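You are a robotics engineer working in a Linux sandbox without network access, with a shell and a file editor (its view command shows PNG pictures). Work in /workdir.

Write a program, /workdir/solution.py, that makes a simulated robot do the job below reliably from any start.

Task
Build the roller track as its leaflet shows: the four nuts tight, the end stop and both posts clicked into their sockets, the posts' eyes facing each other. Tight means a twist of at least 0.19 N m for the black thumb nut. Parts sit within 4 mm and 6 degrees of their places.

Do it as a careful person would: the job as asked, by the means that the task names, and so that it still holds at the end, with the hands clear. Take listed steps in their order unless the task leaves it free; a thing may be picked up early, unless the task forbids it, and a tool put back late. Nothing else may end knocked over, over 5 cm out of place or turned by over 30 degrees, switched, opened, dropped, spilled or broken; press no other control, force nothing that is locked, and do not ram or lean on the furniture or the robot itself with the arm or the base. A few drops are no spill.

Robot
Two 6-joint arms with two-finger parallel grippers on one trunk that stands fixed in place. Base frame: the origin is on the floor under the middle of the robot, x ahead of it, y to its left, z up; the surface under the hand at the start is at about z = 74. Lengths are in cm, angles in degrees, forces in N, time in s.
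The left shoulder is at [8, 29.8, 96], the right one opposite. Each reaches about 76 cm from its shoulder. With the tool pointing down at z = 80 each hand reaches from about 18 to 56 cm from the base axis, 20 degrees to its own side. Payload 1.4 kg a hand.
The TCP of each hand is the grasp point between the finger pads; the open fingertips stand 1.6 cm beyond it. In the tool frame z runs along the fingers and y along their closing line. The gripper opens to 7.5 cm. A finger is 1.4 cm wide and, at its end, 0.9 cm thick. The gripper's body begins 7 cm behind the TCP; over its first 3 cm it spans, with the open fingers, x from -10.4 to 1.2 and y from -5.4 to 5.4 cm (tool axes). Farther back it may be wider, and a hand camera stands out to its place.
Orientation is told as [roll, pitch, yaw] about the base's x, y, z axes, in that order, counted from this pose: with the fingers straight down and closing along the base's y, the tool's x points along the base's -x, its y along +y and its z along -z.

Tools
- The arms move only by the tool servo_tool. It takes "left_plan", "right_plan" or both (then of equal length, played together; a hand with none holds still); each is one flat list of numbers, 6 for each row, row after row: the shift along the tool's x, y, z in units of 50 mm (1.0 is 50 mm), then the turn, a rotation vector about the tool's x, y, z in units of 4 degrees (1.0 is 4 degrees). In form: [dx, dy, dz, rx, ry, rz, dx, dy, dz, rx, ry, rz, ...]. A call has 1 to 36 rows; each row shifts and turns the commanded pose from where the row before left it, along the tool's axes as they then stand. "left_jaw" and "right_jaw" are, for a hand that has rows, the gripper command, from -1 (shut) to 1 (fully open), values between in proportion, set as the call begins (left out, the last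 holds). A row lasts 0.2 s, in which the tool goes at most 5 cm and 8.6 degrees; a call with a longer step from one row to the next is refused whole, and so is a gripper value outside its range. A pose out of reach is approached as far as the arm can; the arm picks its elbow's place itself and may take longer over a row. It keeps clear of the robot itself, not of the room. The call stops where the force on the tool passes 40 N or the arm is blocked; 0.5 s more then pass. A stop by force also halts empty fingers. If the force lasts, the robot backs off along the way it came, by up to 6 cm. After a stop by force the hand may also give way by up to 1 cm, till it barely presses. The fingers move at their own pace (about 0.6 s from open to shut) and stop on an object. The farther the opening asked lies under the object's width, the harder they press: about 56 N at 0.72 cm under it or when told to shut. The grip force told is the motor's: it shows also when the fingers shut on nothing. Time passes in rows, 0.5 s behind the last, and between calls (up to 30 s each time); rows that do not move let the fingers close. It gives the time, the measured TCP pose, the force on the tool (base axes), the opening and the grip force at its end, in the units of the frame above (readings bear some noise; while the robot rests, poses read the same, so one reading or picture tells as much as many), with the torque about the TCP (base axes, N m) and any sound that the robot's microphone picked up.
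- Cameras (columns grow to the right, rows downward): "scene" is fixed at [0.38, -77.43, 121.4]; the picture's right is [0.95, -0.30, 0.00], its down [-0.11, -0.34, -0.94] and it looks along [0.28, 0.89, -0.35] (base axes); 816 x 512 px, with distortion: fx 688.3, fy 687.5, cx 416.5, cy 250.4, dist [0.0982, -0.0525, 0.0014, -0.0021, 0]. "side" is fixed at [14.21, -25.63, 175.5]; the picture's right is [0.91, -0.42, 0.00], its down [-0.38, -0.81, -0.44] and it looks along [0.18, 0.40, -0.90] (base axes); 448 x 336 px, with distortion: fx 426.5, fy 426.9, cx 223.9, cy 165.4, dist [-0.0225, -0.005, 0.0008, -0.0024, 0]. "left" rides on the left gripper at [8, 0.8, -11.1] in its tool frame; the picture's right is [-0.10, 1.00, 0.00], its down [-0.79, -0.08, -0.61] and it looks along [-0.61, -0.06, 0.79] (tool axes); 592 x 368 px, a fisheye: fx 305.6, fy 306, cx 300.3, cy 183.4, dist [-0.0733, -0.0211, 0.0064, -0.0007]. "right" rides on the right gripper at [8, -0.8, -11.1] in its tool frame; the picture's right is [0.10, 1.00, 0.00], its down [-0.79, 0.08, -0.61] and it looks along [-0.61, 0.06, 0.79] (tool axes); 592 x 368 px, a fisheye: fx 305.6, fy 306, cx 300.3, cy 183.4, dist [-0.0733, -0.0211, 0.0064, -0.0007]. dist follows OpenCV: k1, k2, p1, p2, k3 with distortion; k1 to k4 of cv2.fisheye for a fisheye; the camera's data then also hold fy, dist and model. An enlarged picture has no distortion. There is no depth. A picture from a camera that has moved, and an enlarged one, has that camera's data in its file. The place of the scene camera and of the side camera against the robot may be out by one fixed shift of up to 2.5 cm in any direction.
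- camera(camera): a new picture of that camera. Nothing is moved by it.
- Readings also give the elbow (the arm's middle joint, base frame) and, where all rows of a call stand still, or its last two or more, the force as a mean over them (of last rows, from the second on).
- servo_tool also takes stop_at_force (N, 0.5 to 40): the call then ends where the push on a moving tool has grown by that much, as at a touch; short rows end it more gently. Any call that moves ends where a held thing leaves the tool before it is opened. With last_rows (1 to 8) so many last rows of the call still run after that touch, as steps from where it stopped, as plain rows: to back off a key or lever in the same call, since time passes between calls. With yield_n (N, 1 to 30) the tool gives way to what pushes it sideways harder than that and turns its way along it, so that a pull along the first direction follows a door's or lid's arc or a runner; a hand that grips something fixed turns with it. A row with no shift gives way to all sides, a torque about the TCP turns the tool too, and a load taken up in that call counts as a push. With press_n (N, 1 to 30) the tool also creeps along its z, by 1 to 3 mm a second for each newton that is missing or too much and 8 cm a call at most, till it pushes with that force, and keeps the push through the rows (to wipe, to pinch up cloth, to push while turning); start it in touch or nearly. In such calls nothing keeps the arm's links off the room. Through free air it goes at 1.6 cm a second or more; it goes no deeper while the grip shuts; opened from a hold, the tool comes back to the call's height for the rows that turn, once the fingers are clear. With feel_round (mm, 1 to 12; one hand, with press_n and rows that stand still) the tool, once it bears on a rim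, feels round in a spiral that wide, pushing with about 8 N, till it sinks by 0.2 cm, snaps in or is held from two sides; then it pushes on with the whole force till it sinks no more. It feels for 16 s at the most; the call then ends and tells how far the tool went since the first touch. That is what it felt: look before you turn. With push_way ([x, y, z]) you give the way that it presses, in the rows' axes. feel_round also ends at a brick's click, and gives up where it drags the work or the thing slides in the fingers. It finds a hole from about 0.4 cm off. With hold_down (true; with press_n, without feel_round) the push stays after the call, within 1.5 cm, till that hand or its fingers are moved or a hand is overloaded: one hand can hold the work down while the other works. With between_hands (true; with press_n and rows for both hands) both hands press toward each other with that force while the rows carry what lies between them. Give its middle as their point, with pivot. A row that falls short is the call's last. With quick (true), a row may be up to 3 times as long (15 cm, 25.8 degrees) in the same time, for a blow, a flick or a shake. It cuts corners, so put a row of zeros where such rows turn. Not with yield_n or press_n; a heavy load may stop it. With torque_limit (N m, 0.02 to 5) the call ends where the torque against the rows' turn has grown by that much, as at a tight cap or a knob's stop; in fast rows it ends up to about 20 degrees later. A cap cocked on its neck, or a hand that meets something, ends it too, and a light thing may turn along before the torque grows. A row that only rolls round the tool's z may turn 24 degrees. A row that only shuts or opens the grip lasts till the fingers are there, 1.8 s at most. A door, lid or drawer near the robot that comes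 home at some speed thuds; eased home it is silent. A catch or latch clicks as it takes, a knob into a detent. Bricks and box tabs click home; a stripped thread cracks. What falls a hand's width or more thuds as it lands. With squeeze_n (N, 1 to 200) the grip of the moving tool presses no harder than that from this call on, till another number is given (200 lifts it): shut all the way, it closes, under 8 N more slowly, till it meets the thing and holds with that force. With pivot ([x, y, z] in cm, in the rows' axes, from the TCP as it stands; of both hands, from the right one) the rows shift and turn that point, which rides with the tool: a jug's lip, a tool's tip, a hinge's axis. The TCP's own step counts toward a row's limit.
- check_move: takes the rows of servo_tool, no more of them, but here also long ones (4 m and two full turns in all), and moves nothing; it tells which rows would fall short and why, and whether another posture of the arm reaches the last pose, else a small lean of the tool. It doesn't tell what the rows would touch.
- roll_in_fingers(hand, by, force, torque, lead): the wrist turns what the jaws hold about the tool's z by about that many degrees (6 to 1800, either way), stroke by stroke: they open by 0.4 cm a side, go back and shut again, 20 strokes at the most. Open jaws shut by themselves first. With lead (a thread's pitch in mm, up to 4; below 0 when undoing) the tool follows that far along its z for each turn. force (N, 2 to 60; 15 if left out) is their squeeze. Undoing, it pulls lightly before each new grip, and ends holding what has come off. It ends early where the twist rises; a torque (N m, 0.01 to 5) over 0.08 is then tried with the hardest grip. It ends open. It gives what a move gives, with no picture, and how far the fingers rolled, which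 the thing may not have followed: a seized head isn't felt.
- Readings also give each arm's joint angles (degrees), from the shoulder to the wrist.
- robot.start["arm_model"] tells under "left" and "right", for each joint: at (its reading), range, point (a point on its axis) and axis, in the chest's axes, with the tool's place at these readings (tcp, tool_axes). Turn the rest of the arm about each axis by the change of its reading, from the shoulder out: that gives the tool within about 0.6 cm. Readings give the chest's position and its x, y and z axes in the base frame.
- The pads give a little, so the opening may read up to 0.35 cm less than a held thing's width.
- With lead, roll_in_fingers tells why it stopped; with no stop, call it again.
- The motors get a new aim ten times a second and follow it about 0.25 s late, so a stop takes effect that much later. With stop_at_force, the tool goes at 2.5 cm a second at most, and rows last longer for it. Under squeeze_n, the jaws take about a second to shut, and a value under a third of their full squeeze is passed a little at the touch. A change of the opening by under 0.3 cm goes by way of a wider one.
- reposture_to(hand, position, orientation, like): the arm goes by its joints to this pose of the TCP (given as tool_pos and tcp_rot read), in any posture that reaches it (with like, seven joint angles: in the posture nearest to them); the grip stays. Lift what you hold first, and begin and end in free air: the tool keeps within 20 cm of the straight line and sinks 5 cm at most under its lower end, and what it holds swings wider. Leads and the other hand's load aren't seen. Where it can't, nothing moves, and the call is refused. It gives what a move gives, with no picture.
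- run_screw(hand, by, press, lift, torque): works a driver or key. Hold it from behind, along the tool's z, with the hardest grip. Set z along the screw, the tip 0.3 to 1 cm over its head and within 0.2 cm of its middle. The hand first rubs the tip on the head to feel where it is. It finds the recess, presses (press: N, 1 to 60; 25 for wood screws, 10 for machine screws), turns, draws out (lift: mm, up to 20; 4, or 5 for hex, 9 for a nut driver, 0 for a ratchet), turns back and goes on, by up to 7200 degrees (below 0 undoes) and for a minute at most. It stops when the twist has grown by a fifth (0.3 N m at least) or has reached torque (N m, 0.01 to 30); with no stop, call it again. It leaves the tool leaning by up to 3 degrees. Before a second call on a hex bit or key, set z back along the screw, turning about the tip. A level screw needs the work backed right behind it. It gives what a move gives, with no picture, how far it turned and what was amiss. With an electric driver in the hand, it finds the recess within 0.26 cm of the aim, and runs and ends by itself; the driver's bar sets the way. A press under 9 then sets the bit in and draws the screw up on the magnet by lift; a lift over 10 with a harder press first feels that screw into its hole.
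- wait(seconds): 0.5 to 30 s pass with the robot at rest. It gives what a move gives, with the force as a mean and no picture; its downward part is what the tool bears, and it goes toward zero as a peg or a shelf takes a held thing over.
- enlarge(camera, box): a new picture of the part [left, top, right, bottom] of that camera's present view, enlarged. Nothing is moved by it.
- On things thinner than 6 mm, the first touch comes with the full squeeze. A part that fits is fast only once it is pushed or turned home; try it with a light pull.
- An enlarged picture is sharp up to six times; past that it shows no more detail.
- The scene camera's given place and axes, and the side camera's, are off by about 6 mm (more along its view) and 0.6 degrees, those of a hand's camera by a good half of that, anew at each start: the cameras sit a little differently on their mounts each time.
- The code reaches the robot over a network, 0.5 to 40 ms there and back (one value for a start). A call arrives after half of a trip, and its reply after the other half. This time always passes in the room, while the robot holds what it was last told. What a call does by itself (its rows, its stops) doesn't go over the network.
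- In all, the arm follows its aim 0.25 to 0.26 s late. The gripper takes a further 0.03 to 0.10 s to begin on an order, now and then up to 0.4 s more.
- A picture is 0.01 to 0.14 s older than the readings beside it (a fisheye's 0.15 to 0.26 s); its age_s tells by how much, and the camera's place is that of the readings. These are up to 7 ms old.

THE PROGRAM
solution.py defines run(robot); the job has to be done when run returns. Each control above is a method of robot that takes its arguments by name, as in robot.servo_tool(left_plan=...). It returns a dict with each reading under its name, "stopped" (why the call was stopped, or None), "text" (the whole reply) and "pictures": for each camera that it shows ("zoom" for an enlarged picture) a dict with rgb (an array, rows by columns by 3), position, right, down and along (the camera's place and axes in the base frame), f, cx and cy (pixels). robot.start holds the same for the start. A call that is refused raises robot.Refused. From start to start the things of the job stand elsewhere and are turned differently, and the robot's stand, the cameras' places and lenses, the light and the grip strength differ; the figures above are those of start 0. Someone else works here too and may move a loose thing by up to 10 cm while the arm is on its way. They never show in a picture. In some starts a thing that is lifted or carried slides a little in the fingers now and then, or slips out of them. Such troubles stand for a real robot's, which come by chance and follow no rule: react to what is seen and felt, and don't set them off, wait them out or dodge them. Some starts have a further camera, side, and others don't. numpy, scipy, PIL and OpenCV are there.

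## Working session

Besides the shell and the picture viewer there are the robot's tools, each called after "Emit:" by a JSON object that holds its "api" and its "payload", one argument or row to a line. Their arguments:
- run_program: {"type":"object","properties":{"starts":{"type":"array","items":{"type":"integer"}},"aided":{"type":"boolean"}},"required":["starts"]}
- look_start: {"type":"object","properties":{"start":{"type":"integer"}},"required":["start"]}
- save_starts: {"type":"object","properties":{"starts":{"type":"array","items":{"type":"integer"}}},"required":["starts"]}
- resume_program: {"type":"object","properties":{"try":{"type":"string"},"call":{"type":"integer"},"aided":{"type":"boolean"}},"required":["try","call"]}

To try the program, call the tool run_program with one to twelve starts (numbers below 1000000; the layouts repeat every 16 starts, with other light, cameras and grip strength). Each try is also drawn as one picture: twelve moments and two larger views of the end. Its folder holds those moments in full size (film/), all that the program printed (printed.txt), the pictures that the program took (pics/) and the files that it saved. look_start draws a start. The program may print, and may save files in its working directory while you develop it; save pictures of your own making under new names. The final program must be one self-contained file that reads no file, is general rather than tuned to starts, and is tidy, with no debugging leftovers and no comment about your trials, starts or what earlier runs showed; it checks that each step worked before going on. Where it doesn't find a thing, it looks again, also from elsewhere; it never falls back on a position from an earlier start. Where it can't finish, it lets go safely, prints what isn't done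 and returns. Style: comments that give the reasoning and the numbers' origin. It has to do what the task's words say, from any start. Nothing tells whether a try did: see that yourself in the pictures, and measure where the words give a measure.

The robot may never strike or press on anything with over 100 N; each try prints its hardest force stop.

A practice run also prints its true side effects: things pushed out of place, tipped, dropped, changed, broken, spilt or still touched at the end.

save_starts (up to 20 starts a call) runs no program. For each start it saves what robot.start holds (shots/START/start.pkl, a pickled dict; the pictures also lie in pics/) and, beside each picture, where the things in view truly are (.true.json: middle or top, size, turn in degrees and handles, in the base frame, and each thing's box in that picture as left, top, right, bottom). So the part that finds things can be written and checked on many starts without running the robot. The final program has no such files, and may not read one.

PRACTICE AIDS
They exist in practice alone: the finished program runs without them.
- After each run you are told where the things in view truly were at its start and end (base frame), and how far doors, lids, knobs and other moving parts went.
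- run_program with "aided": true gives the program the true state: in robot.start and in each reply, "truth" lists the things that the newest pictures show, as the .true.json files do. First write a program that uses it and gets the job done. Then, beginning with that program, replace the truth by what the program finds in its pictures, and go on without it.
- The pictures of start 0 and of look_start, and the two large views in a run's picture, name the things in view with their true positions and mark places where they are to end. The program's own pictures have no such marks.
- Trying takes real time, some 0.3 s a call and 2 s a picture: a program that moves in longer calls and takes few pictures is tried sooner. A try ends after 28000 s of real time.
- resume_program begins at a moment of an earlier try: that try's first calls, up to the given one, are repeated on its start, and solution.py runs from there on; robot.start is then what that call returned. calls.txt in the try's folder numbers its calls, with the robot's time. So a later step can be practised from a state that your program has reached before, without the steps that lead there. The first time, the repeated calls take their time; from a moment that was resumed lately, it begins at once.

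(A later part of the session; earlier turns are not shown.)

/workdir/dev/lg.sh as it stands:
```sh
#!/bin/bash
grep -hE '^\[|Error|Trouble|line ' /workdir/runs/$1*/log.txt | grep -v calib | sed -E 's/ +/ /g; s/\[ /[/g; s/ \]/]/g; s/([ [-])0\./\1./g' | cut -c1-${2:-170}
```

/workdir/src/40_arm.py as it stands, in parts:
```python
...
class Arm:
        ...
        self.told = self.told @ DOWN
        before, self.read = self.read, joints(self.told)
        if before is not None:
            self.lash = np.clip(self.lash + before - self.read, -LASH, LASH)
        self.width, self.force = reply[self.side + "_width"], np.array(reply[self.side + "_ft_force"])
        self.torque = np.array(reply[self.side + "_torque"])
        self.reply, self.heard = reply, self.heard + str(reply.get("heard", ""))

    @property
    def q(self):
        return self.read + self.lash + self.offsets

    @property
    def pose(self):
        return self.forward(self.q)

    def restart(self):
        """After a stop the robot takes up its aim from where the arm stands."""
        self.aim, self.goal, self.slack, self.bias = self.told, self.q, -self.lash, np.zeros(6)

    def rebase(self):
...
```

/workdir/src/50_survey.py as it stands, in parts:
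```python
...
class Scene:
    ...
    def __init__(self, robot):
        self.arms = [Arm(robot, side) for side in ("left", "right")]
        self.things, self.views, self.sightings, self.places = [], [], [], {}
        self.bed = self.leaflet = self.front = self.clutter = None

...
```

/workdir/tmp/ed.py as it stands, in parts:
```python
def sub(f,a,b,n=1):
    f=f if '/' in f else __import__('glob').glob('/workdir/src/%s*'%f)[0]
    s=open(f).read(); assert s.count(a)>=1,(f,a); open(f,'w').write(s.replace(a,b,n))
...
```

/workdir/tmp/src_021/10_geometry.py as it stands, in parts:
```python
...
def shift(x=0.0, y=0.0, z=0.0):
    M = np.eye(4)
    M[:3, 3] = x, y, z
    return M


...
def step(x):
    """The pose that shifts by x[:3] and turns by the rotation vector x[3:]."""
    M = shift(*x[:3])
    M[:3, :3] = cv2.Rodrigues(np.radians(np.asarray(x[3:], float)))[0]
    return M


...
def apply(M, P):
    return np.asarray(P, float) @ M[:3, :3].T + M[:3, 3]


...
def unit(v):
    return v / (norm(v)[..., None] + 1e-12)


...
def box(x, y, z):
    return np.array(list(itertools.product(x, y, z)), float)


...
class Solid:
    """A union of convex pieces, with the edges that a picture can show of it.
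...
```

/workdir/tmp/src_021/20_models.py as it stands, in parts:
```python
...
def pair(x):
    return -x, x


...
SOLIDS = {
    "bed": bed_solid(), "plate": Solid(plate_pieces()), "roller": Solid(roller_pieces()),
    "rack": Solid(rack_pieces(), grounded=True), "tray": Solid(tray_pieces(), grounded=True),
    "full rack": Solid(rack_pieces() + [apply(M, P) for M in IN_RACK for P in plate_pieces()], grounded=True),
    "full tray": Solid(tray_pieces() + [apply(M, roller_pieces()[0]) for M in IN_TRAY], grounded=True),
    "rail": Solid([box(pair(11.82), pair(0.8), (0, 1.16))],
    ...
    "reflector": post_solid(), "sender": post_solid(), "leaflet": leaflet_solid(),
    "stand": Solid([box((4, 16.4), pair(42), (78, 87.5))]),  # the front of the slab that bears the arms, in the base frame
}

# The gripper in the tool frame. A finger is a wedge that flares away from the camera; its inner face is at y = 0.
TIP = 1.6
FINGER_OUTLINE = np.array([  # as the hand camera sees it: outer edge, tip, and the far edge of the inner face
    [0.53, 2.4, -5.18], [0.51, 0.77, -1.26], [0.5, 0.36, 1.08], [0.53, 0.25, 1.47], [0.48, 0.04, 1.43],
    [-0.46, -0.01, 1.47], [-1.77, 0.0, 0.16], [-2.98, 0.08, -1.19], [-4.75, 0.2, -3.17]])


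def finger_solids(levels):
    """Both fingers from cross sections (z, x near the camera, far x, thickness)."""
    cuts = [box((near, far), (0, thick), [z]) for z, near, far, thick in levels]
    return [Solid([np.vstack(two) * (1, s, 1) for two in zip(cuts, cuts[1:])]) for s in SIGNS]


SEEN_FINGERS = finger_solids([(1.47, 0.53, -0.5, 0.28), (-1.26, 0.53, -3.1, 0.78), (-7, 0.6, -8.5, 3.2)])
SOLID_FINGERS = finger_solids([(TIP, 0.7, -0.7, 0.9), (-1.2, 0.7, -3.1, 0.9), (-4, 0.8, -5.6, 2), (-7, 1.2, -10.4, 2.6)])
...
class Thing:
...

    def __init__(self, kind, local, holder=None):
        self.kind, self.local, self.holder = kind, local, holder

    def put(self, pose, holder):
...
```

View /workdir/tmp/m.png

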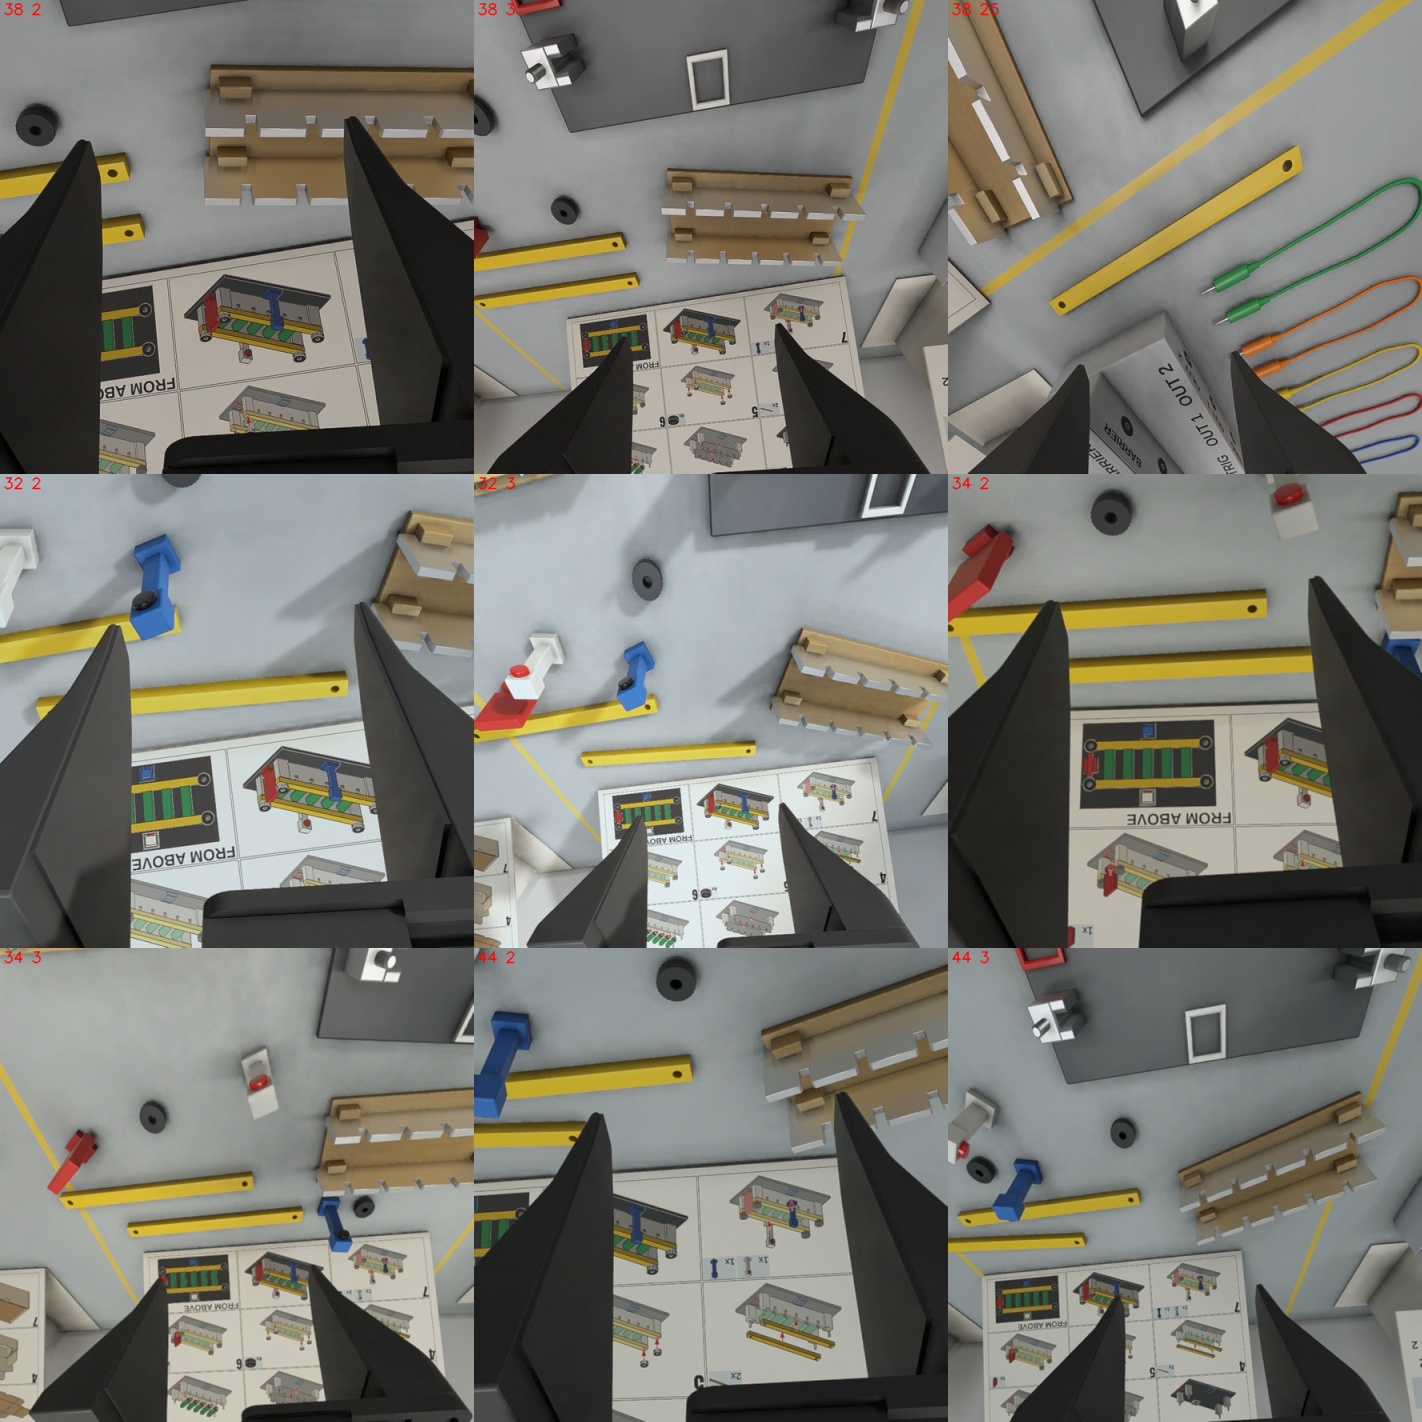

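```bash
cd /workdir; for s in 32 33 34 35 36 37 38 39 40 41 42 43; do echo "== $s: $(dev/lg.sh 021_start$s 110 | grep -E 'TROUBLE|FAILED|CHECK (plate|roller|rail|nut|stop|refl|send)' | sed -E 's/ v[0-9]+\]/]/; s/ cpu [0-9]+//; s/CHECK //; s/\.[0-9]\]/]/; s/Traceback.*//; s/TROUBLE/T:/' | tr '\n' ' ' | cut -c1-900)"; done
```

```text
== 32: [168] plate0 [200] plate1 [234] roller0 [270] roller1 [307] roller2 [351] roller3 [389] roller4 [474] rail0 [514] rail1 [806] nut0 [1082] nut1 [1347] nut2 [1381] T: the fingers shut to .0 cm on the nut  [1432] T: the nut does not show where it was  [1451] FAILED nut 3  [1481] T: the stop cannot be taken as planned  [1621] T: the stop does not go in  [1726] stop0 [1769] reflector0 [1812] sender0 
== 33: [155] plate0 [196] plate1 [229] roller0 [269] roller1 [280] T: the roller does not show where it was  [428] FAILED roller 2  [482] roller3 [515] roller4 [581] rail0 [633] T: the fingers shut to .0 cm on the rail  [673] FAILED rail 1  [946] nut0 [1368] T: the nut does not get tight  [1390] T: the nut cannot be taken as planned  [1573] T: the nut does not go in  [1733] T: the nut does not go in  [1735] FAILED nut 2  
== 34: [158] plate0 [196] plate1 [230] roller0 [268] roller1 [308] roller2 [341] roller3 [380] roller4 [474] T: the rail is not in its seat  [534] rail0 [556] T: the rail does not show where it was  [732] FAILED rail 1  [1026] nut0 [1311] nut2 [1416] T: the stop does not go in  [1516] T: the stop does not go in  [1615] T: the stop does not go in  [1727] T: the stop does not go in  [1832] T: the stop does not go in  [1953] T: the stop does not go in  [2059] T: the stop does not go in  [2152] T: the stop does not click  [2166] FAILED stop 0  [2192] T: the bed does not show where it was  [2235] T: the bed does not show where it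 was  [2283] T: the bed does not show where it was  [2327] T: the bed does not show where it was  [2372] T: the bed does not show where it was  [2407] T: the bed does not show where it was  [2440] T: the bed does not show where it was  [2484] T: the bed does not show where i
== 35: [148] plate0 [183] plate1 [214] roller0 [248] roller1 [284] roller2 [325] roller3 [366] roller4 [417] rail0 [496] rail1 [595] T: the nut does not go in  [903] nut0 [1201] nut1 [1526] nut2 [1647] T: the nut does not go in  [1981] nut3 [2091] T: the stop does not go in  [2269] T: the stop does not go in  [2300] T: the fingers shut to .0 cm on the stop  [2452] FAILED stop 0  [2496] reflector0 [2544] sender0 
== 36: [251] T: the plate does not go in  [395] T: the plate does not go in  [542] T: the plate does not go in  [565] T: the fingers shut to .0 cm on the plate  [577] FAILED plate 0  [583] T: the plate does not show where it was  [595] FAILED plate 1  [733] T: the rail does not go in  [851] T: the rail does not go in  [964] T: the rail does not go in  [1075] T: the rail does not go in  [1197] T: the rail does not go in  [1329] T: the rail does not go in  [1445] T: the rail does not go in  [1459] FAILED rail 0  [1499] rail1 [1781] nut1 [2054] nut3 [2109] stop0 [2254] T: the reflector does not go in  [2401] T: the reflector does not go in snappopsnappop [2464] reflector0 [2495] sender0 
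== 37: [164] plate0 [200] plate1 [233] roller0 [269] roller1 [307] roller2 [342] roller3 [385] roller4 [458] rail0 [458] FAILED rail 1  [720] nut0 [1016] nut2 [1066] T: the stop does not click  [1183] T: the stop does not go in  [1301] T: the stop does not go in  [1412] T: the stop does not go in  [1530] T: the stop does not go in  [1636] T: the stop does not go in  [1754] T: the stop does not go in  [1872] T: the stop does not go in  [1886] FAILED stop 0  [1886] FAILED reflector 0  [1928] sender0 
== 38: 
== 39: [152] plate0 [206] plate1 [246] roller0 [292] roller1 [331] roller2 [368] roller3 [408] roller4 [520] T: the rail does not show where it was  [687] FAILED rail 0  [759] rail1 [1038] nut1 [1063] T: the fingers shut to .0 cm on the nut  [1133] T: the nut slipped out of the fingers  [1322] T: the nut does not go in  [1469] T: the nut does not go in  [1620] T: the nut does not go in  [1774] T: the nut does not go in  [1925] T: the nut does not go in  [2085] T: the nut does not go in  [2101] FAILED nut 3  [2228] stop0 [2266] reflector0 [2305] sender0 
== 40: [147] plate0 [180] plate1 [180] FAILED roller 0  [180] FAILED roller 1  [180] FAILED roller 2  [180] FAILED roller 3  [180] FAILED roller 4  [274] rail0 [289] T: the rail slipped out of the fingers  [361] rail1 [629] nut0 [705] T: the nut does not go in  [723] FAILED nut 1  
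== 41: 
== 42: [153] plate0 [201] T: the plate is not in its seat  [211] FAILED plate 1  [360] T: the rail does not go in  [362] FAILED rail 0  
== 43: [152] plate0 [196] T: the plate is not in its seat  [207] FAILED plate 1  [227] T: the rail slipped out of the fingers  [410] FAILED rail 0  [447] T: a move is out of reach  [450] FAILED rail 1  
```

```bash
cd /workdir; dev/lg.sh 021_start33 130 | grep -E 'stroke|turn|twist|TROUBLE|placed nut' | sed -n '1,62p'
```

```text
[280.7 v47] TROUBLE the roller does not show where it was 
[633.4 v99] TROUBLE the fingers shut to .0 cm on the rail 
[719.1 v111] placed nut [-.11 -.01 .16 .07 1. .01] .82 153 .21
[719.1 v111] stroke left 24 .00
[733.9 v112] turn 0 .02 2.40 [-.04 .05 1.66] -> .05 [-.21 -.09 1.74] [-2.4 -.5 -.4] None 
[750.4 v112] turn 1 -.04 2.40 [.16 .1 1.79] -> .02 [-.33 -.16 1.81] [.6 -2.9 3.7] None 
[767.1 v112] turn 2 -.02 2.41 [.13 .02 1.9] -> .07 [-.27 -.14 1.86] [1.4 -3.9 4.1] None 
[784.1 v112] turn 3 -.06 2.38 [.11 -. 1.88] -> .04 [-.25 -.15 1.86] [1.6 -2.6 4.7] None 
[800.9 v112] turn 4 -.01 2.38 [.19 .09 1.79] -> .05 [-.28 -.17 1.84] [1.1 -4.3 5.3] None 
[817.8 v112] turn 5 .00 2.38 [.01 .02 1.83] -> .05 [-.26 -.14 1.83] [1.2 -3.3 5.9] None 
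[833.4 v112] turn 6 -.01 2.27 [.1 .13 1.6] -> .06 [-.36 -.23 1.68] [1.1 -2.5 -.4] None 
[849.0 v112] turn 7 -.03 2.24 [.03 .1 1.87] -> .04 [-.34 -.19 1.85] [.3 -2.5 4.3] None 
[865.7 v112] turn 8 -.04 2.28 [.07 .05 1.75] -> .05 [-.3 -.18 1.78] [1.3 -3. 4.5] None 
[882.4 v112] turn 9 -.01 2.30 [.01 .02 1.78] -> .08 [-.24 -.16 1.77] [.5 -3. 3.4] None 
[899.1 v112] turn 10 -.05 2.26 [.22 .07 1.74] -> .10 [-.38 -.17 1.78] [-.6 -2.2 .3] None 
[915.9 v112] turn 11 -.03 2.26 [.19 .05 1.85] -> -.16 [-.3 -.24 1.85] [-2.9 1.4 -1.6] stopped in row 24 (left hand): the torque gr
[927.4 v112] twist -2.77 -.95 [.01 .02 .23] 
[928.4 v112] twist -5.53 -4.00 [.02 .04 .21] 
[929.5 v112] twist -8.30 -6.14 [.03 .04 .26] 
[930.4 v112] twist -11.02 -9.21 [-.01 .05 .21] 
[931.3 v112] twist -13.75 -12.25 [.04 .04 .23] 
[932.3 v112] twist -16.48 -14.79 [. .03 .16] 
[933.2 v112] twist -19.16 -18.02 [-.02 .02 .14] 
[934.1 v112] twist -21.85 -20.72 [-.01 .03 .11] 
[935.1 v112] twist -24.54 -23.38 [-.01 .01 .08] 
[936.1 v112] twist -27.19 -26.73 [.01 .06 .07] 
[937.6 v112] twist -29.84 -29.56 [-.01 -.08 .] 
[938.5 v112] twist -32.49 -31.80 [-.01 .01 .11] 
[940.0 v112] twist -35.10 -34.03 [-.02 .07 .1] 
[940.9 v112] twist -37.71 -36.20 [.03 .01 .23] 
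[941.8 v112] twist -40.33 -38.39 [.03 -.02 .27] 
[942.8 v112] twist -42.91 -40.86 [.03 .01 .3] 
[943.7 v112] twist -45.49 -43.49 [.06 .07 .34] 
[943.7 v112] turn 12 .05 2.37 [.14 .03 1.8] -> .34 [.15 -.14 1.82] [-1.3 -.2 .9] None 
[946.8 v113] placed nut [-.07 .02 .13 .37 .58 .01] .77 145 .16
[979.0 v120] placed nut [-.04 .01 .04 -.21 -.77 -.07] .69 136 .08
[979.0 v120] stroke left 24 .00
[995.1 v121] turn 0 -.05 2.38 [.04 .06 1.67] -> .05 [-.47 -.05 1.64] [2. -2.1 4.7] None 
[1011.8 v121] turn 1 -.01 2.29 [.17 .06 1.79] -> .07 [-.59 -.03 1.83] [2.6 -3.2 2.9] None 
[1028.5 v121] turn 2 .01 2.23 [.14 .05 1.82] -> .05 [-.54 -.09 1.79] [.2 -3.2 3.5] None 
[1045.0 v121] turn 3 .02 2.26 [.12 .08 1.8] -> .06 [-.6 -.07 1.8] [2.1 -2.9 3.7] None 
[1061.4 v121] turn 4 .01 2.24 [.14 .09 1.88] -> .04 [-.52 -.06 1.91] [3.6 -2.6 5.6] None 
[1077.9 v121] turn 5 -.02 2.27 [.19 .09 1.71] -> .01 [-.62 -.1 1.72] [-.4 -3.4 1.8] None 
[1094.5 v121] turn 6 .01 2.25 [.02 .14 1.97] -> .03 [-.5 -.08 1.95] [2.4 -3.3 6.6] None 
[1111.0 v121] turn 7 .01 2.26 [.12 .05 1.88] -> .04 [-.55 -.07 1.86] [2.3 -2.7 5.5] None 
[1127.7 v121] turn 8 -.05 2.28 [.06 .05 1.78] -> .04 [-.52 -.05 1.79] [2.7 -3.6 3.5] None 
[1144.2 v121] turn 9 -.03 2.22 [.17 .09 1.69] -> .06 [-.64 -.07 1.72] [3. -3. 2.8] None 
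[1160.7 v121] turn 10 .05 2.23 [.2 .03 1.67] -> .06 [-.54 -.06 1.71] [2.4 -4.1 3.8] None 
[1177.4 v121] turn 11 .02 2.23 [.03 .06 1.77] -> .09 [-.46 -.04 1.79] [2.1 -3.3 4.9] None 
[1190.6 v121] turn 12 -.03 2.25 [.11 .05 1.96] -> -.15 [-.12 -.02 1.96] [2.2 1. 3.2] stopped in row 6 (left hand): the torque grew
[1197.6 v121] twist -2.77 -1.30 [.02 .06 .2] 
[1198.5 v121] twist -5.53 -4.28 [-.01 .01 .19] 
[1199.5 v121] twist -8.30 -7.06 [.02 .03 .17] 
[1200.4 v121] twist -11.02 -9.98 [.05 -.04 .1] 
[1201.3 v121] twist -13.75 -12.76 [-.01 .06 .17] 
[1203.1 v121] twist -16.48 -16.37 [-.05 .06 .] 
[1204.2 v121] twist -19.16 -18.95 [-.04 .04 .04] 
[1205.7 v121] twist -21.85 -21.67 [.08 -.1 -.01] 
[1206.7 v121] twist -24.54 -23.87 [.07 -.1 .09] 
[1207.6 v121] twist -27.19 -26.34 [.02 -.01 .14] 
[1208.5 v121] twist -29.84 -28.82 [.07 . .18] 
[1209.5 v121] twist -32.49 -31.28 [. . .18] 
```

```bash
cd /workdir; cat tmp/ed.py; cp -r src tmp/src_026; PYTHONPATH=tmp python3 - <<'E'
from ed import *
# ---- models: neighbours, own solids, resting poses
sub('20','''    "stand": Solid([box((4, 16.4), pair(42), (78, 87.5))]),  # the front of the slab that bears the arms, in the base frame
}
''','''    "stand": Solid([box((4, 16.4), pair(42), (78, 87.5))]),  # the front of the slab that bears the arms, in the base frame
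    "panel": Solid([box((-17, 10), (0, 30), (0, 14))]),  # the neighbouring kit's patch panel, level with the leaflet
}


def resting(kind, down):
    """The pose in which a part lies on the table with that side down, its middle over the origin."""
    faces, middle = ConvexHull(SOLIDS[kind].corners).equations, SOLIDS[kind].middle
    face = faces[np.argmax(faces[:, :3] @ down / -(faces[:, :3] @ middle + faces[:, 3]))]
    axis = np.cross(face[:3], (0, 0, -1))
    M = step(np.r_[0, 0, -face[3], unit(axis) * np.degrees(np.arccos(-face[2]))])
    return shift(*-apply(M, middle)[:2]) @ M


RESTS = {kind: [np.eye(4)] for kind in ("plate", "rail", "nut")} | {"roller": [shift(z=1)]}
RESTS |= {kind: [np.eye(4), resting(kind, (1, 0, 0))] for kind in ("stop", "reflector", "sender")}
''')
sub('20','''    def __init__(self, kind, local, holder=None):
        self.kind, self.local, self.holder = kind, local, holder
''','''    def __init__(self, kind, local, holder=None, solid=None):
        self.kind, self.local, self.holder, self.solid = kind, local, holder, solid or SOLIDS[kind]
''')
sub('20','''    @property
    def solid(self):
        return SOLIDS[self.kind]

''','')
E
grep -n "PARTS\[" src/*.py | grep width
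```

```text
def sub(f,a,b,n=1):
    f=f if '/' in f else __import__('glob').glob('/workdir/src/%s*'%f)[0]
    s=open(f).read(); assert s.count(a)>=1,(f,a); open(f,'w').write(s.replace(a,b,n))
def cut(f,a,b,new):
    "replaces from a up to (not including) b"
    f=f if '/' in f else __import__('glob').glob('/workdir/src/%s*'%f)[0]
    s=open(f).read(); i=s.index(a); j=s.index(b,i) if b else len(s); open(f,'w').write(s[:i]+new+s[j:])
src/30_vision.py:13:        self.width = max(arm.width, PARTS[arm.held.kind].width if arm.held else 0)  # the fingers give round a load
src/40_arm.py:141:            if self.held and ("left the tool" in self.reply["text"] or self.width < PARTS[self.held.kind].width - 0.45):
src/70_hands.py:109:        arm.jaws(PARTS[thing.kind].width + 0.7)
src/70_hands.py:251:            if arm.width < PARTS["nut"].width - 0.5:
src/80_job.py:58:        arm.jaws(max(arm.width, PARTS[thing.kind].width + 0.8))
```

```bash
cd /workdir; dev/lg.sh 021_start34 150 | awk -F'[[ ]' '$2>2145 && $2<2240' | head -30; dev/lg.sh 021_start43 150 | awk -F'[[ ]' '$2>170 && $2<232' | grep -v miss | head -40
```

```text
[2146.2 v312] off [.04 -.09 -.07 -.03 -.06 -.06] [1.1 .5 -1.9]
[2147.5 v313] locate bed [.03 .05 .16 .04 .04 .05] .54 847
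[2147.5 v313] grip [.01 -.01 -. .06 .19 -.09] .68 or [.03 -.02 .11 -.04 -.12 .] .76 170
[2147.5 v313] off [.04 -.03 -.06 -.02 . -.06] [1.3 -.1 -2.4]
[2149.5 v314] locate bed [.08 -.05 -.09 -.05 -.06 -.1] .55 835
[2149.5 v314] grip [. -.03 -.01 .03 .14 -.04] .69 or [.12 -.02 -.13 .06 -.37 .03] .74 158
[2149.5 v314] peck 0 -1 [.07 .1 .35 .02 .13 .46] [-.7 .2 3.2] 
[2151.6 v314] lowered [-.01 .16 .22 -.04 .18 .19] [1. -1.2 16.2] 
[2152.9 v314] press [-.04 .04 .12 -.06 .05 .09] [-.2 -2. 26.2] 
[2152.9 v314] TROUBLE the stop does not click 
[2152.9 v314] CHECK trouble cpu 339
[2160.6 v314] miss [.03 -.4 .83 -.49 .1 .16]
[2163.3 v314] set [-.01 . .17 .13 -.01 -.14] [-3.1 1.2 4.1]
[2166.5 v315] locate stop [.04 -. -.03 -.88 .22 -.06] .82 292
[2166.5 v315] FAILED stop 0 Traceback (most recent call last):
[2166.5 v315] PLAN reflector left .00 [42.53 14.21 78.21] [. .2 7.9] tilt 0 0 0 
[2169.6 v315] miss [-.08 .14 -.51 .64 -.03 -.27]
[2169.6 v316] locate reflector [-.02 -.14 .33 -.02 .11 -.73] .77 307
[2171.5 v317] locate reflector [-.07 -. -.04 .05 .03 -.09] .78 428
[2174.4 v317] down [.05 -.07 .04 -.09 .07 .11] [-2.3 1. .7]
[2176.4 v317] shut 1.87 51.90 [-. -.11 .06 -.07 .04 .11]
[2177.9 v318] grip [-. .01 .05 .17 -.2 .04] .70 or [-.06 . .15 .16 -.05 .07] .75 406
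[2182.1 v318] miss [.11 .21 .55 -.4 -.27 -.17]
[2182.1 v319] locate bed [-.14 -.01 -. -1.75 -.18 -.43] .35 749
[2182.1 v319] grip [.01 .02 .03 .15 -.16 .01] .68 or [.05 .02 .05 .12 -.6 .07] .74 240
[2188.2 v319] off [.11 .06 .28 .1 .07 .27] [. -1.4 .6]
[2189.6 v319] off [.07 -.11 -.01 .06 -.1 -.] [-1.7 .1 -.2]
[2190.9 v319] off [.02 -.1 -.04 .02 -.1 -.03] [-1.6 .4 .1]
[2192.2 v319] off [.01 .02 .02 . .02 .03] [-2.9 .8 .5]
[2192.2 v320] locate bed [-.05 .02 .02 .23 .05 .18] .31 712
[172.6 v28] locate bed [-.14 .02 -.31 -.12 -.12 .19] .82 760
[172.6 v28] grip [-. . .01 .35 -.03 .09] .52 or [.38 -.02 .13 -.12 -3.59 -.2] .72 349
[175.4 v28] off [.1 .12 .22 .1 .21 .18] [-1. 1. -1.2]
[176.7 v28] off [. -.03 -.06 -. .05 -.02] [-1.1 .6 -1.6]
[176.7 v29] locate bed [.17 -.02 .05 .01 -.01 -.13] .79 829
[176.7 v29] grip [-.01 -.03 -. -.11 .01 -.28] .72 or [.09 -.02 -.19 -.05 -.11 -.29] .72 347
[176.7 v29] off [-.15 . -.12 -.15 .02 -.07] [-1.1 .6 -1.6]
[178.7 v29] off [-.13 .01 -.07 -.13 .04 -.04] [-.2 -.2 -2.1]
[180.0 v29] off [.03 -.08 -.02 .02 .05 -.01] [.4 -.4 -1.8]
[181.3 v30] locate bed [.04 .04 .02 .02 -.02 -.04] .80 820
[181.3 v30] grip [.01 -.02 -. -.19 -.04 -.21] .71 or [.05 -.01 -.2 -.09 .29 -.21] .74 346
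[181.3 v30] peck 0 0 [. .03 4.02 . .14 4.24] [-1.4 .7 -1.3] 
[184.8 v30] lowered [.35 .07 2.1 .35 -.01 2.08] [.7 -1.3 6.] 
[189.1 v31] locate bed [.01 -.05 .03 . -.07 -.04] .70 1220
[189.1 v31] placed plate [.01 . .46 .28 .96 .33] .51 339 .64
[192.9 v32] locate bed [-.22 -.06 .09 .11 .35 -.02] .68 1366
[192.9 v32] placed plate [-.06 .02 -.13 .17 -.66 1.03] .26 250 .32
[196.9 v33] locate bed [-.08 .16 -.09 .09 .32 .03] .67 1394
[196.9 v33] placed plate [-. -.07 .22 -1.28 -.22 .79] .25 328 .32
[196.9 v33] TROUBLE the plate is not in its seat 
[196.9 v33] CHECK trouble cpu 64
[207.3 v35] FAILED plate 1 Traceback (most recent call last):
[207.3 v35] PLAN rail left 2.22 [57.92 -12.95 74.57] [10.57 -. 1.79] tilt 42 4 0 [49. 28.]
[214.9 v36] locate rail [-.32 .01 .32 .08 .49 .06] .93 218
[218.2 v37] locate rail [-.21 -.04 .17 .04 .26 -.04] .87 287
[221.2 v37] down [-.01 .08 -.03 -.12 -.15 .23] [-.2 .6 .7]
[222.9 v37] shut 1.50 55.50 [-.03 .19 .01 -.19 -.21 .25]
[224.4 v38] grip [.11 -.01 .01 .39 .04 -.31] .76 or [.08 -.01 .06 .39 .02 -.32] .77 291
[227.4 v38] TROUBLE the rail slipped out of the fingers 
[227.4 v38] CHECK trouble cpu 68
```

```bash
cd /workdir; python3 - <<'E'
import re,glob,numpy as np,collections
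D=collections.defaultdict(list)
for f in glob.glob('runs/02[1-6]*/log.txt'):
    kind=None
    for l in open(f):
        m=re.search(r'\] PLAN (\w+)',l)
        if m: kind=m.group(1)
        m=re.search(r'\] locate (\w+) \[.*\] ([\d.]+) (\d+)',l)
        if m and int(m.group(3))>30: D['locate '+m.group(1)].append(float(m.group(2)))
        m=re.search(r'\] placed (\w+) \[.*\] ([\d.]+) (\d+)',l)
        if m: D['placed '+m.group(1)].append(float(m.group(2)))
        m=re.search(r'\] grip \[[^]]*\] (\[[^]]*\]|[\d.]+) or \[[^]]*\] (\[[^]]*\]|[\d.]+)',l)
        if m and kind: D['grip '+kind].append(max(float(g.strip('[] ').split()[0]) for g in m.groups() if g.strip('[] ')))
        m=re.search(r'\] watch \[.*\] ([\d.]+) (\d+)',l)
        if m: D['watch'].append(float(m.group(1)))
for k in sorted(D): print('%-18s %4d'%(k,len(D[k])),np.percentile(D[k],[0,2,10,50,90]).round(2))
E
```

```text
grip nut            357 [0.49 0.57 0.64 0.74 0.85]
grip plate          221 [0.66 0.72 0.74 0.78 0.81]
grip rail           255 [0.41 0.46 0.76 0.84 0.92]
grip reflector       78 [0.69 0.71 0.73 0.78 0.84]
grip roller         124 [0.41 0.43 0.45 0.5  0.53]
grip sender          24 [0.65 0.65 0.66 0.72 0.78]
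grip stop           442 [0.47 0.51 0.71 0.78 0.82]
locate bed         1555 [0.17 0.31 0.51 0.67 0.81]
locate nut          104 [0.21 0.54 0.68 0.79 0.86]
locate plate         75 [0.41 0.53 0.7  0.77 0.83]
locate rack          67 [0.21 0.75 0.76 0.8  0.82]
locate rail         240 [0.09 0.28 0.59 0.81 0.92]
locate reflector     45 [0.74 0.74 0.75 0.77 0.82]
locate roller        60 [0.33 0.36 0.39 0.49 0.59]
locate sender        12 [0.62 0.62 0.64 0.78 0.79]
locate stop          84 [0.37 0.44 0.76 0.81 0.85]
locate tray          60 [0.63 0.65 0.66 0.7  0.73]
placed nut           73 [0.23 0.43 0.7  0.79 0.84]
placed plate         35 [0.25 0.26 0.39 0.8  0.92]
placed rail          19 [0.11 0.12 0.15 0.84 0.93]
placed reflector      7 [0.75 0.75 0.76 0.8  0.81]
placed roller        29 [0.59 0.6  0.67 0.71 0.74]
placed sender         9 [0.62 0.62 0.64 0.68 0.76]
placed stop           9 [0.77 0.77 0.79 0.81 0.83]
watch               188 [0.46 0.56 0.59 0.69 0.74]
```

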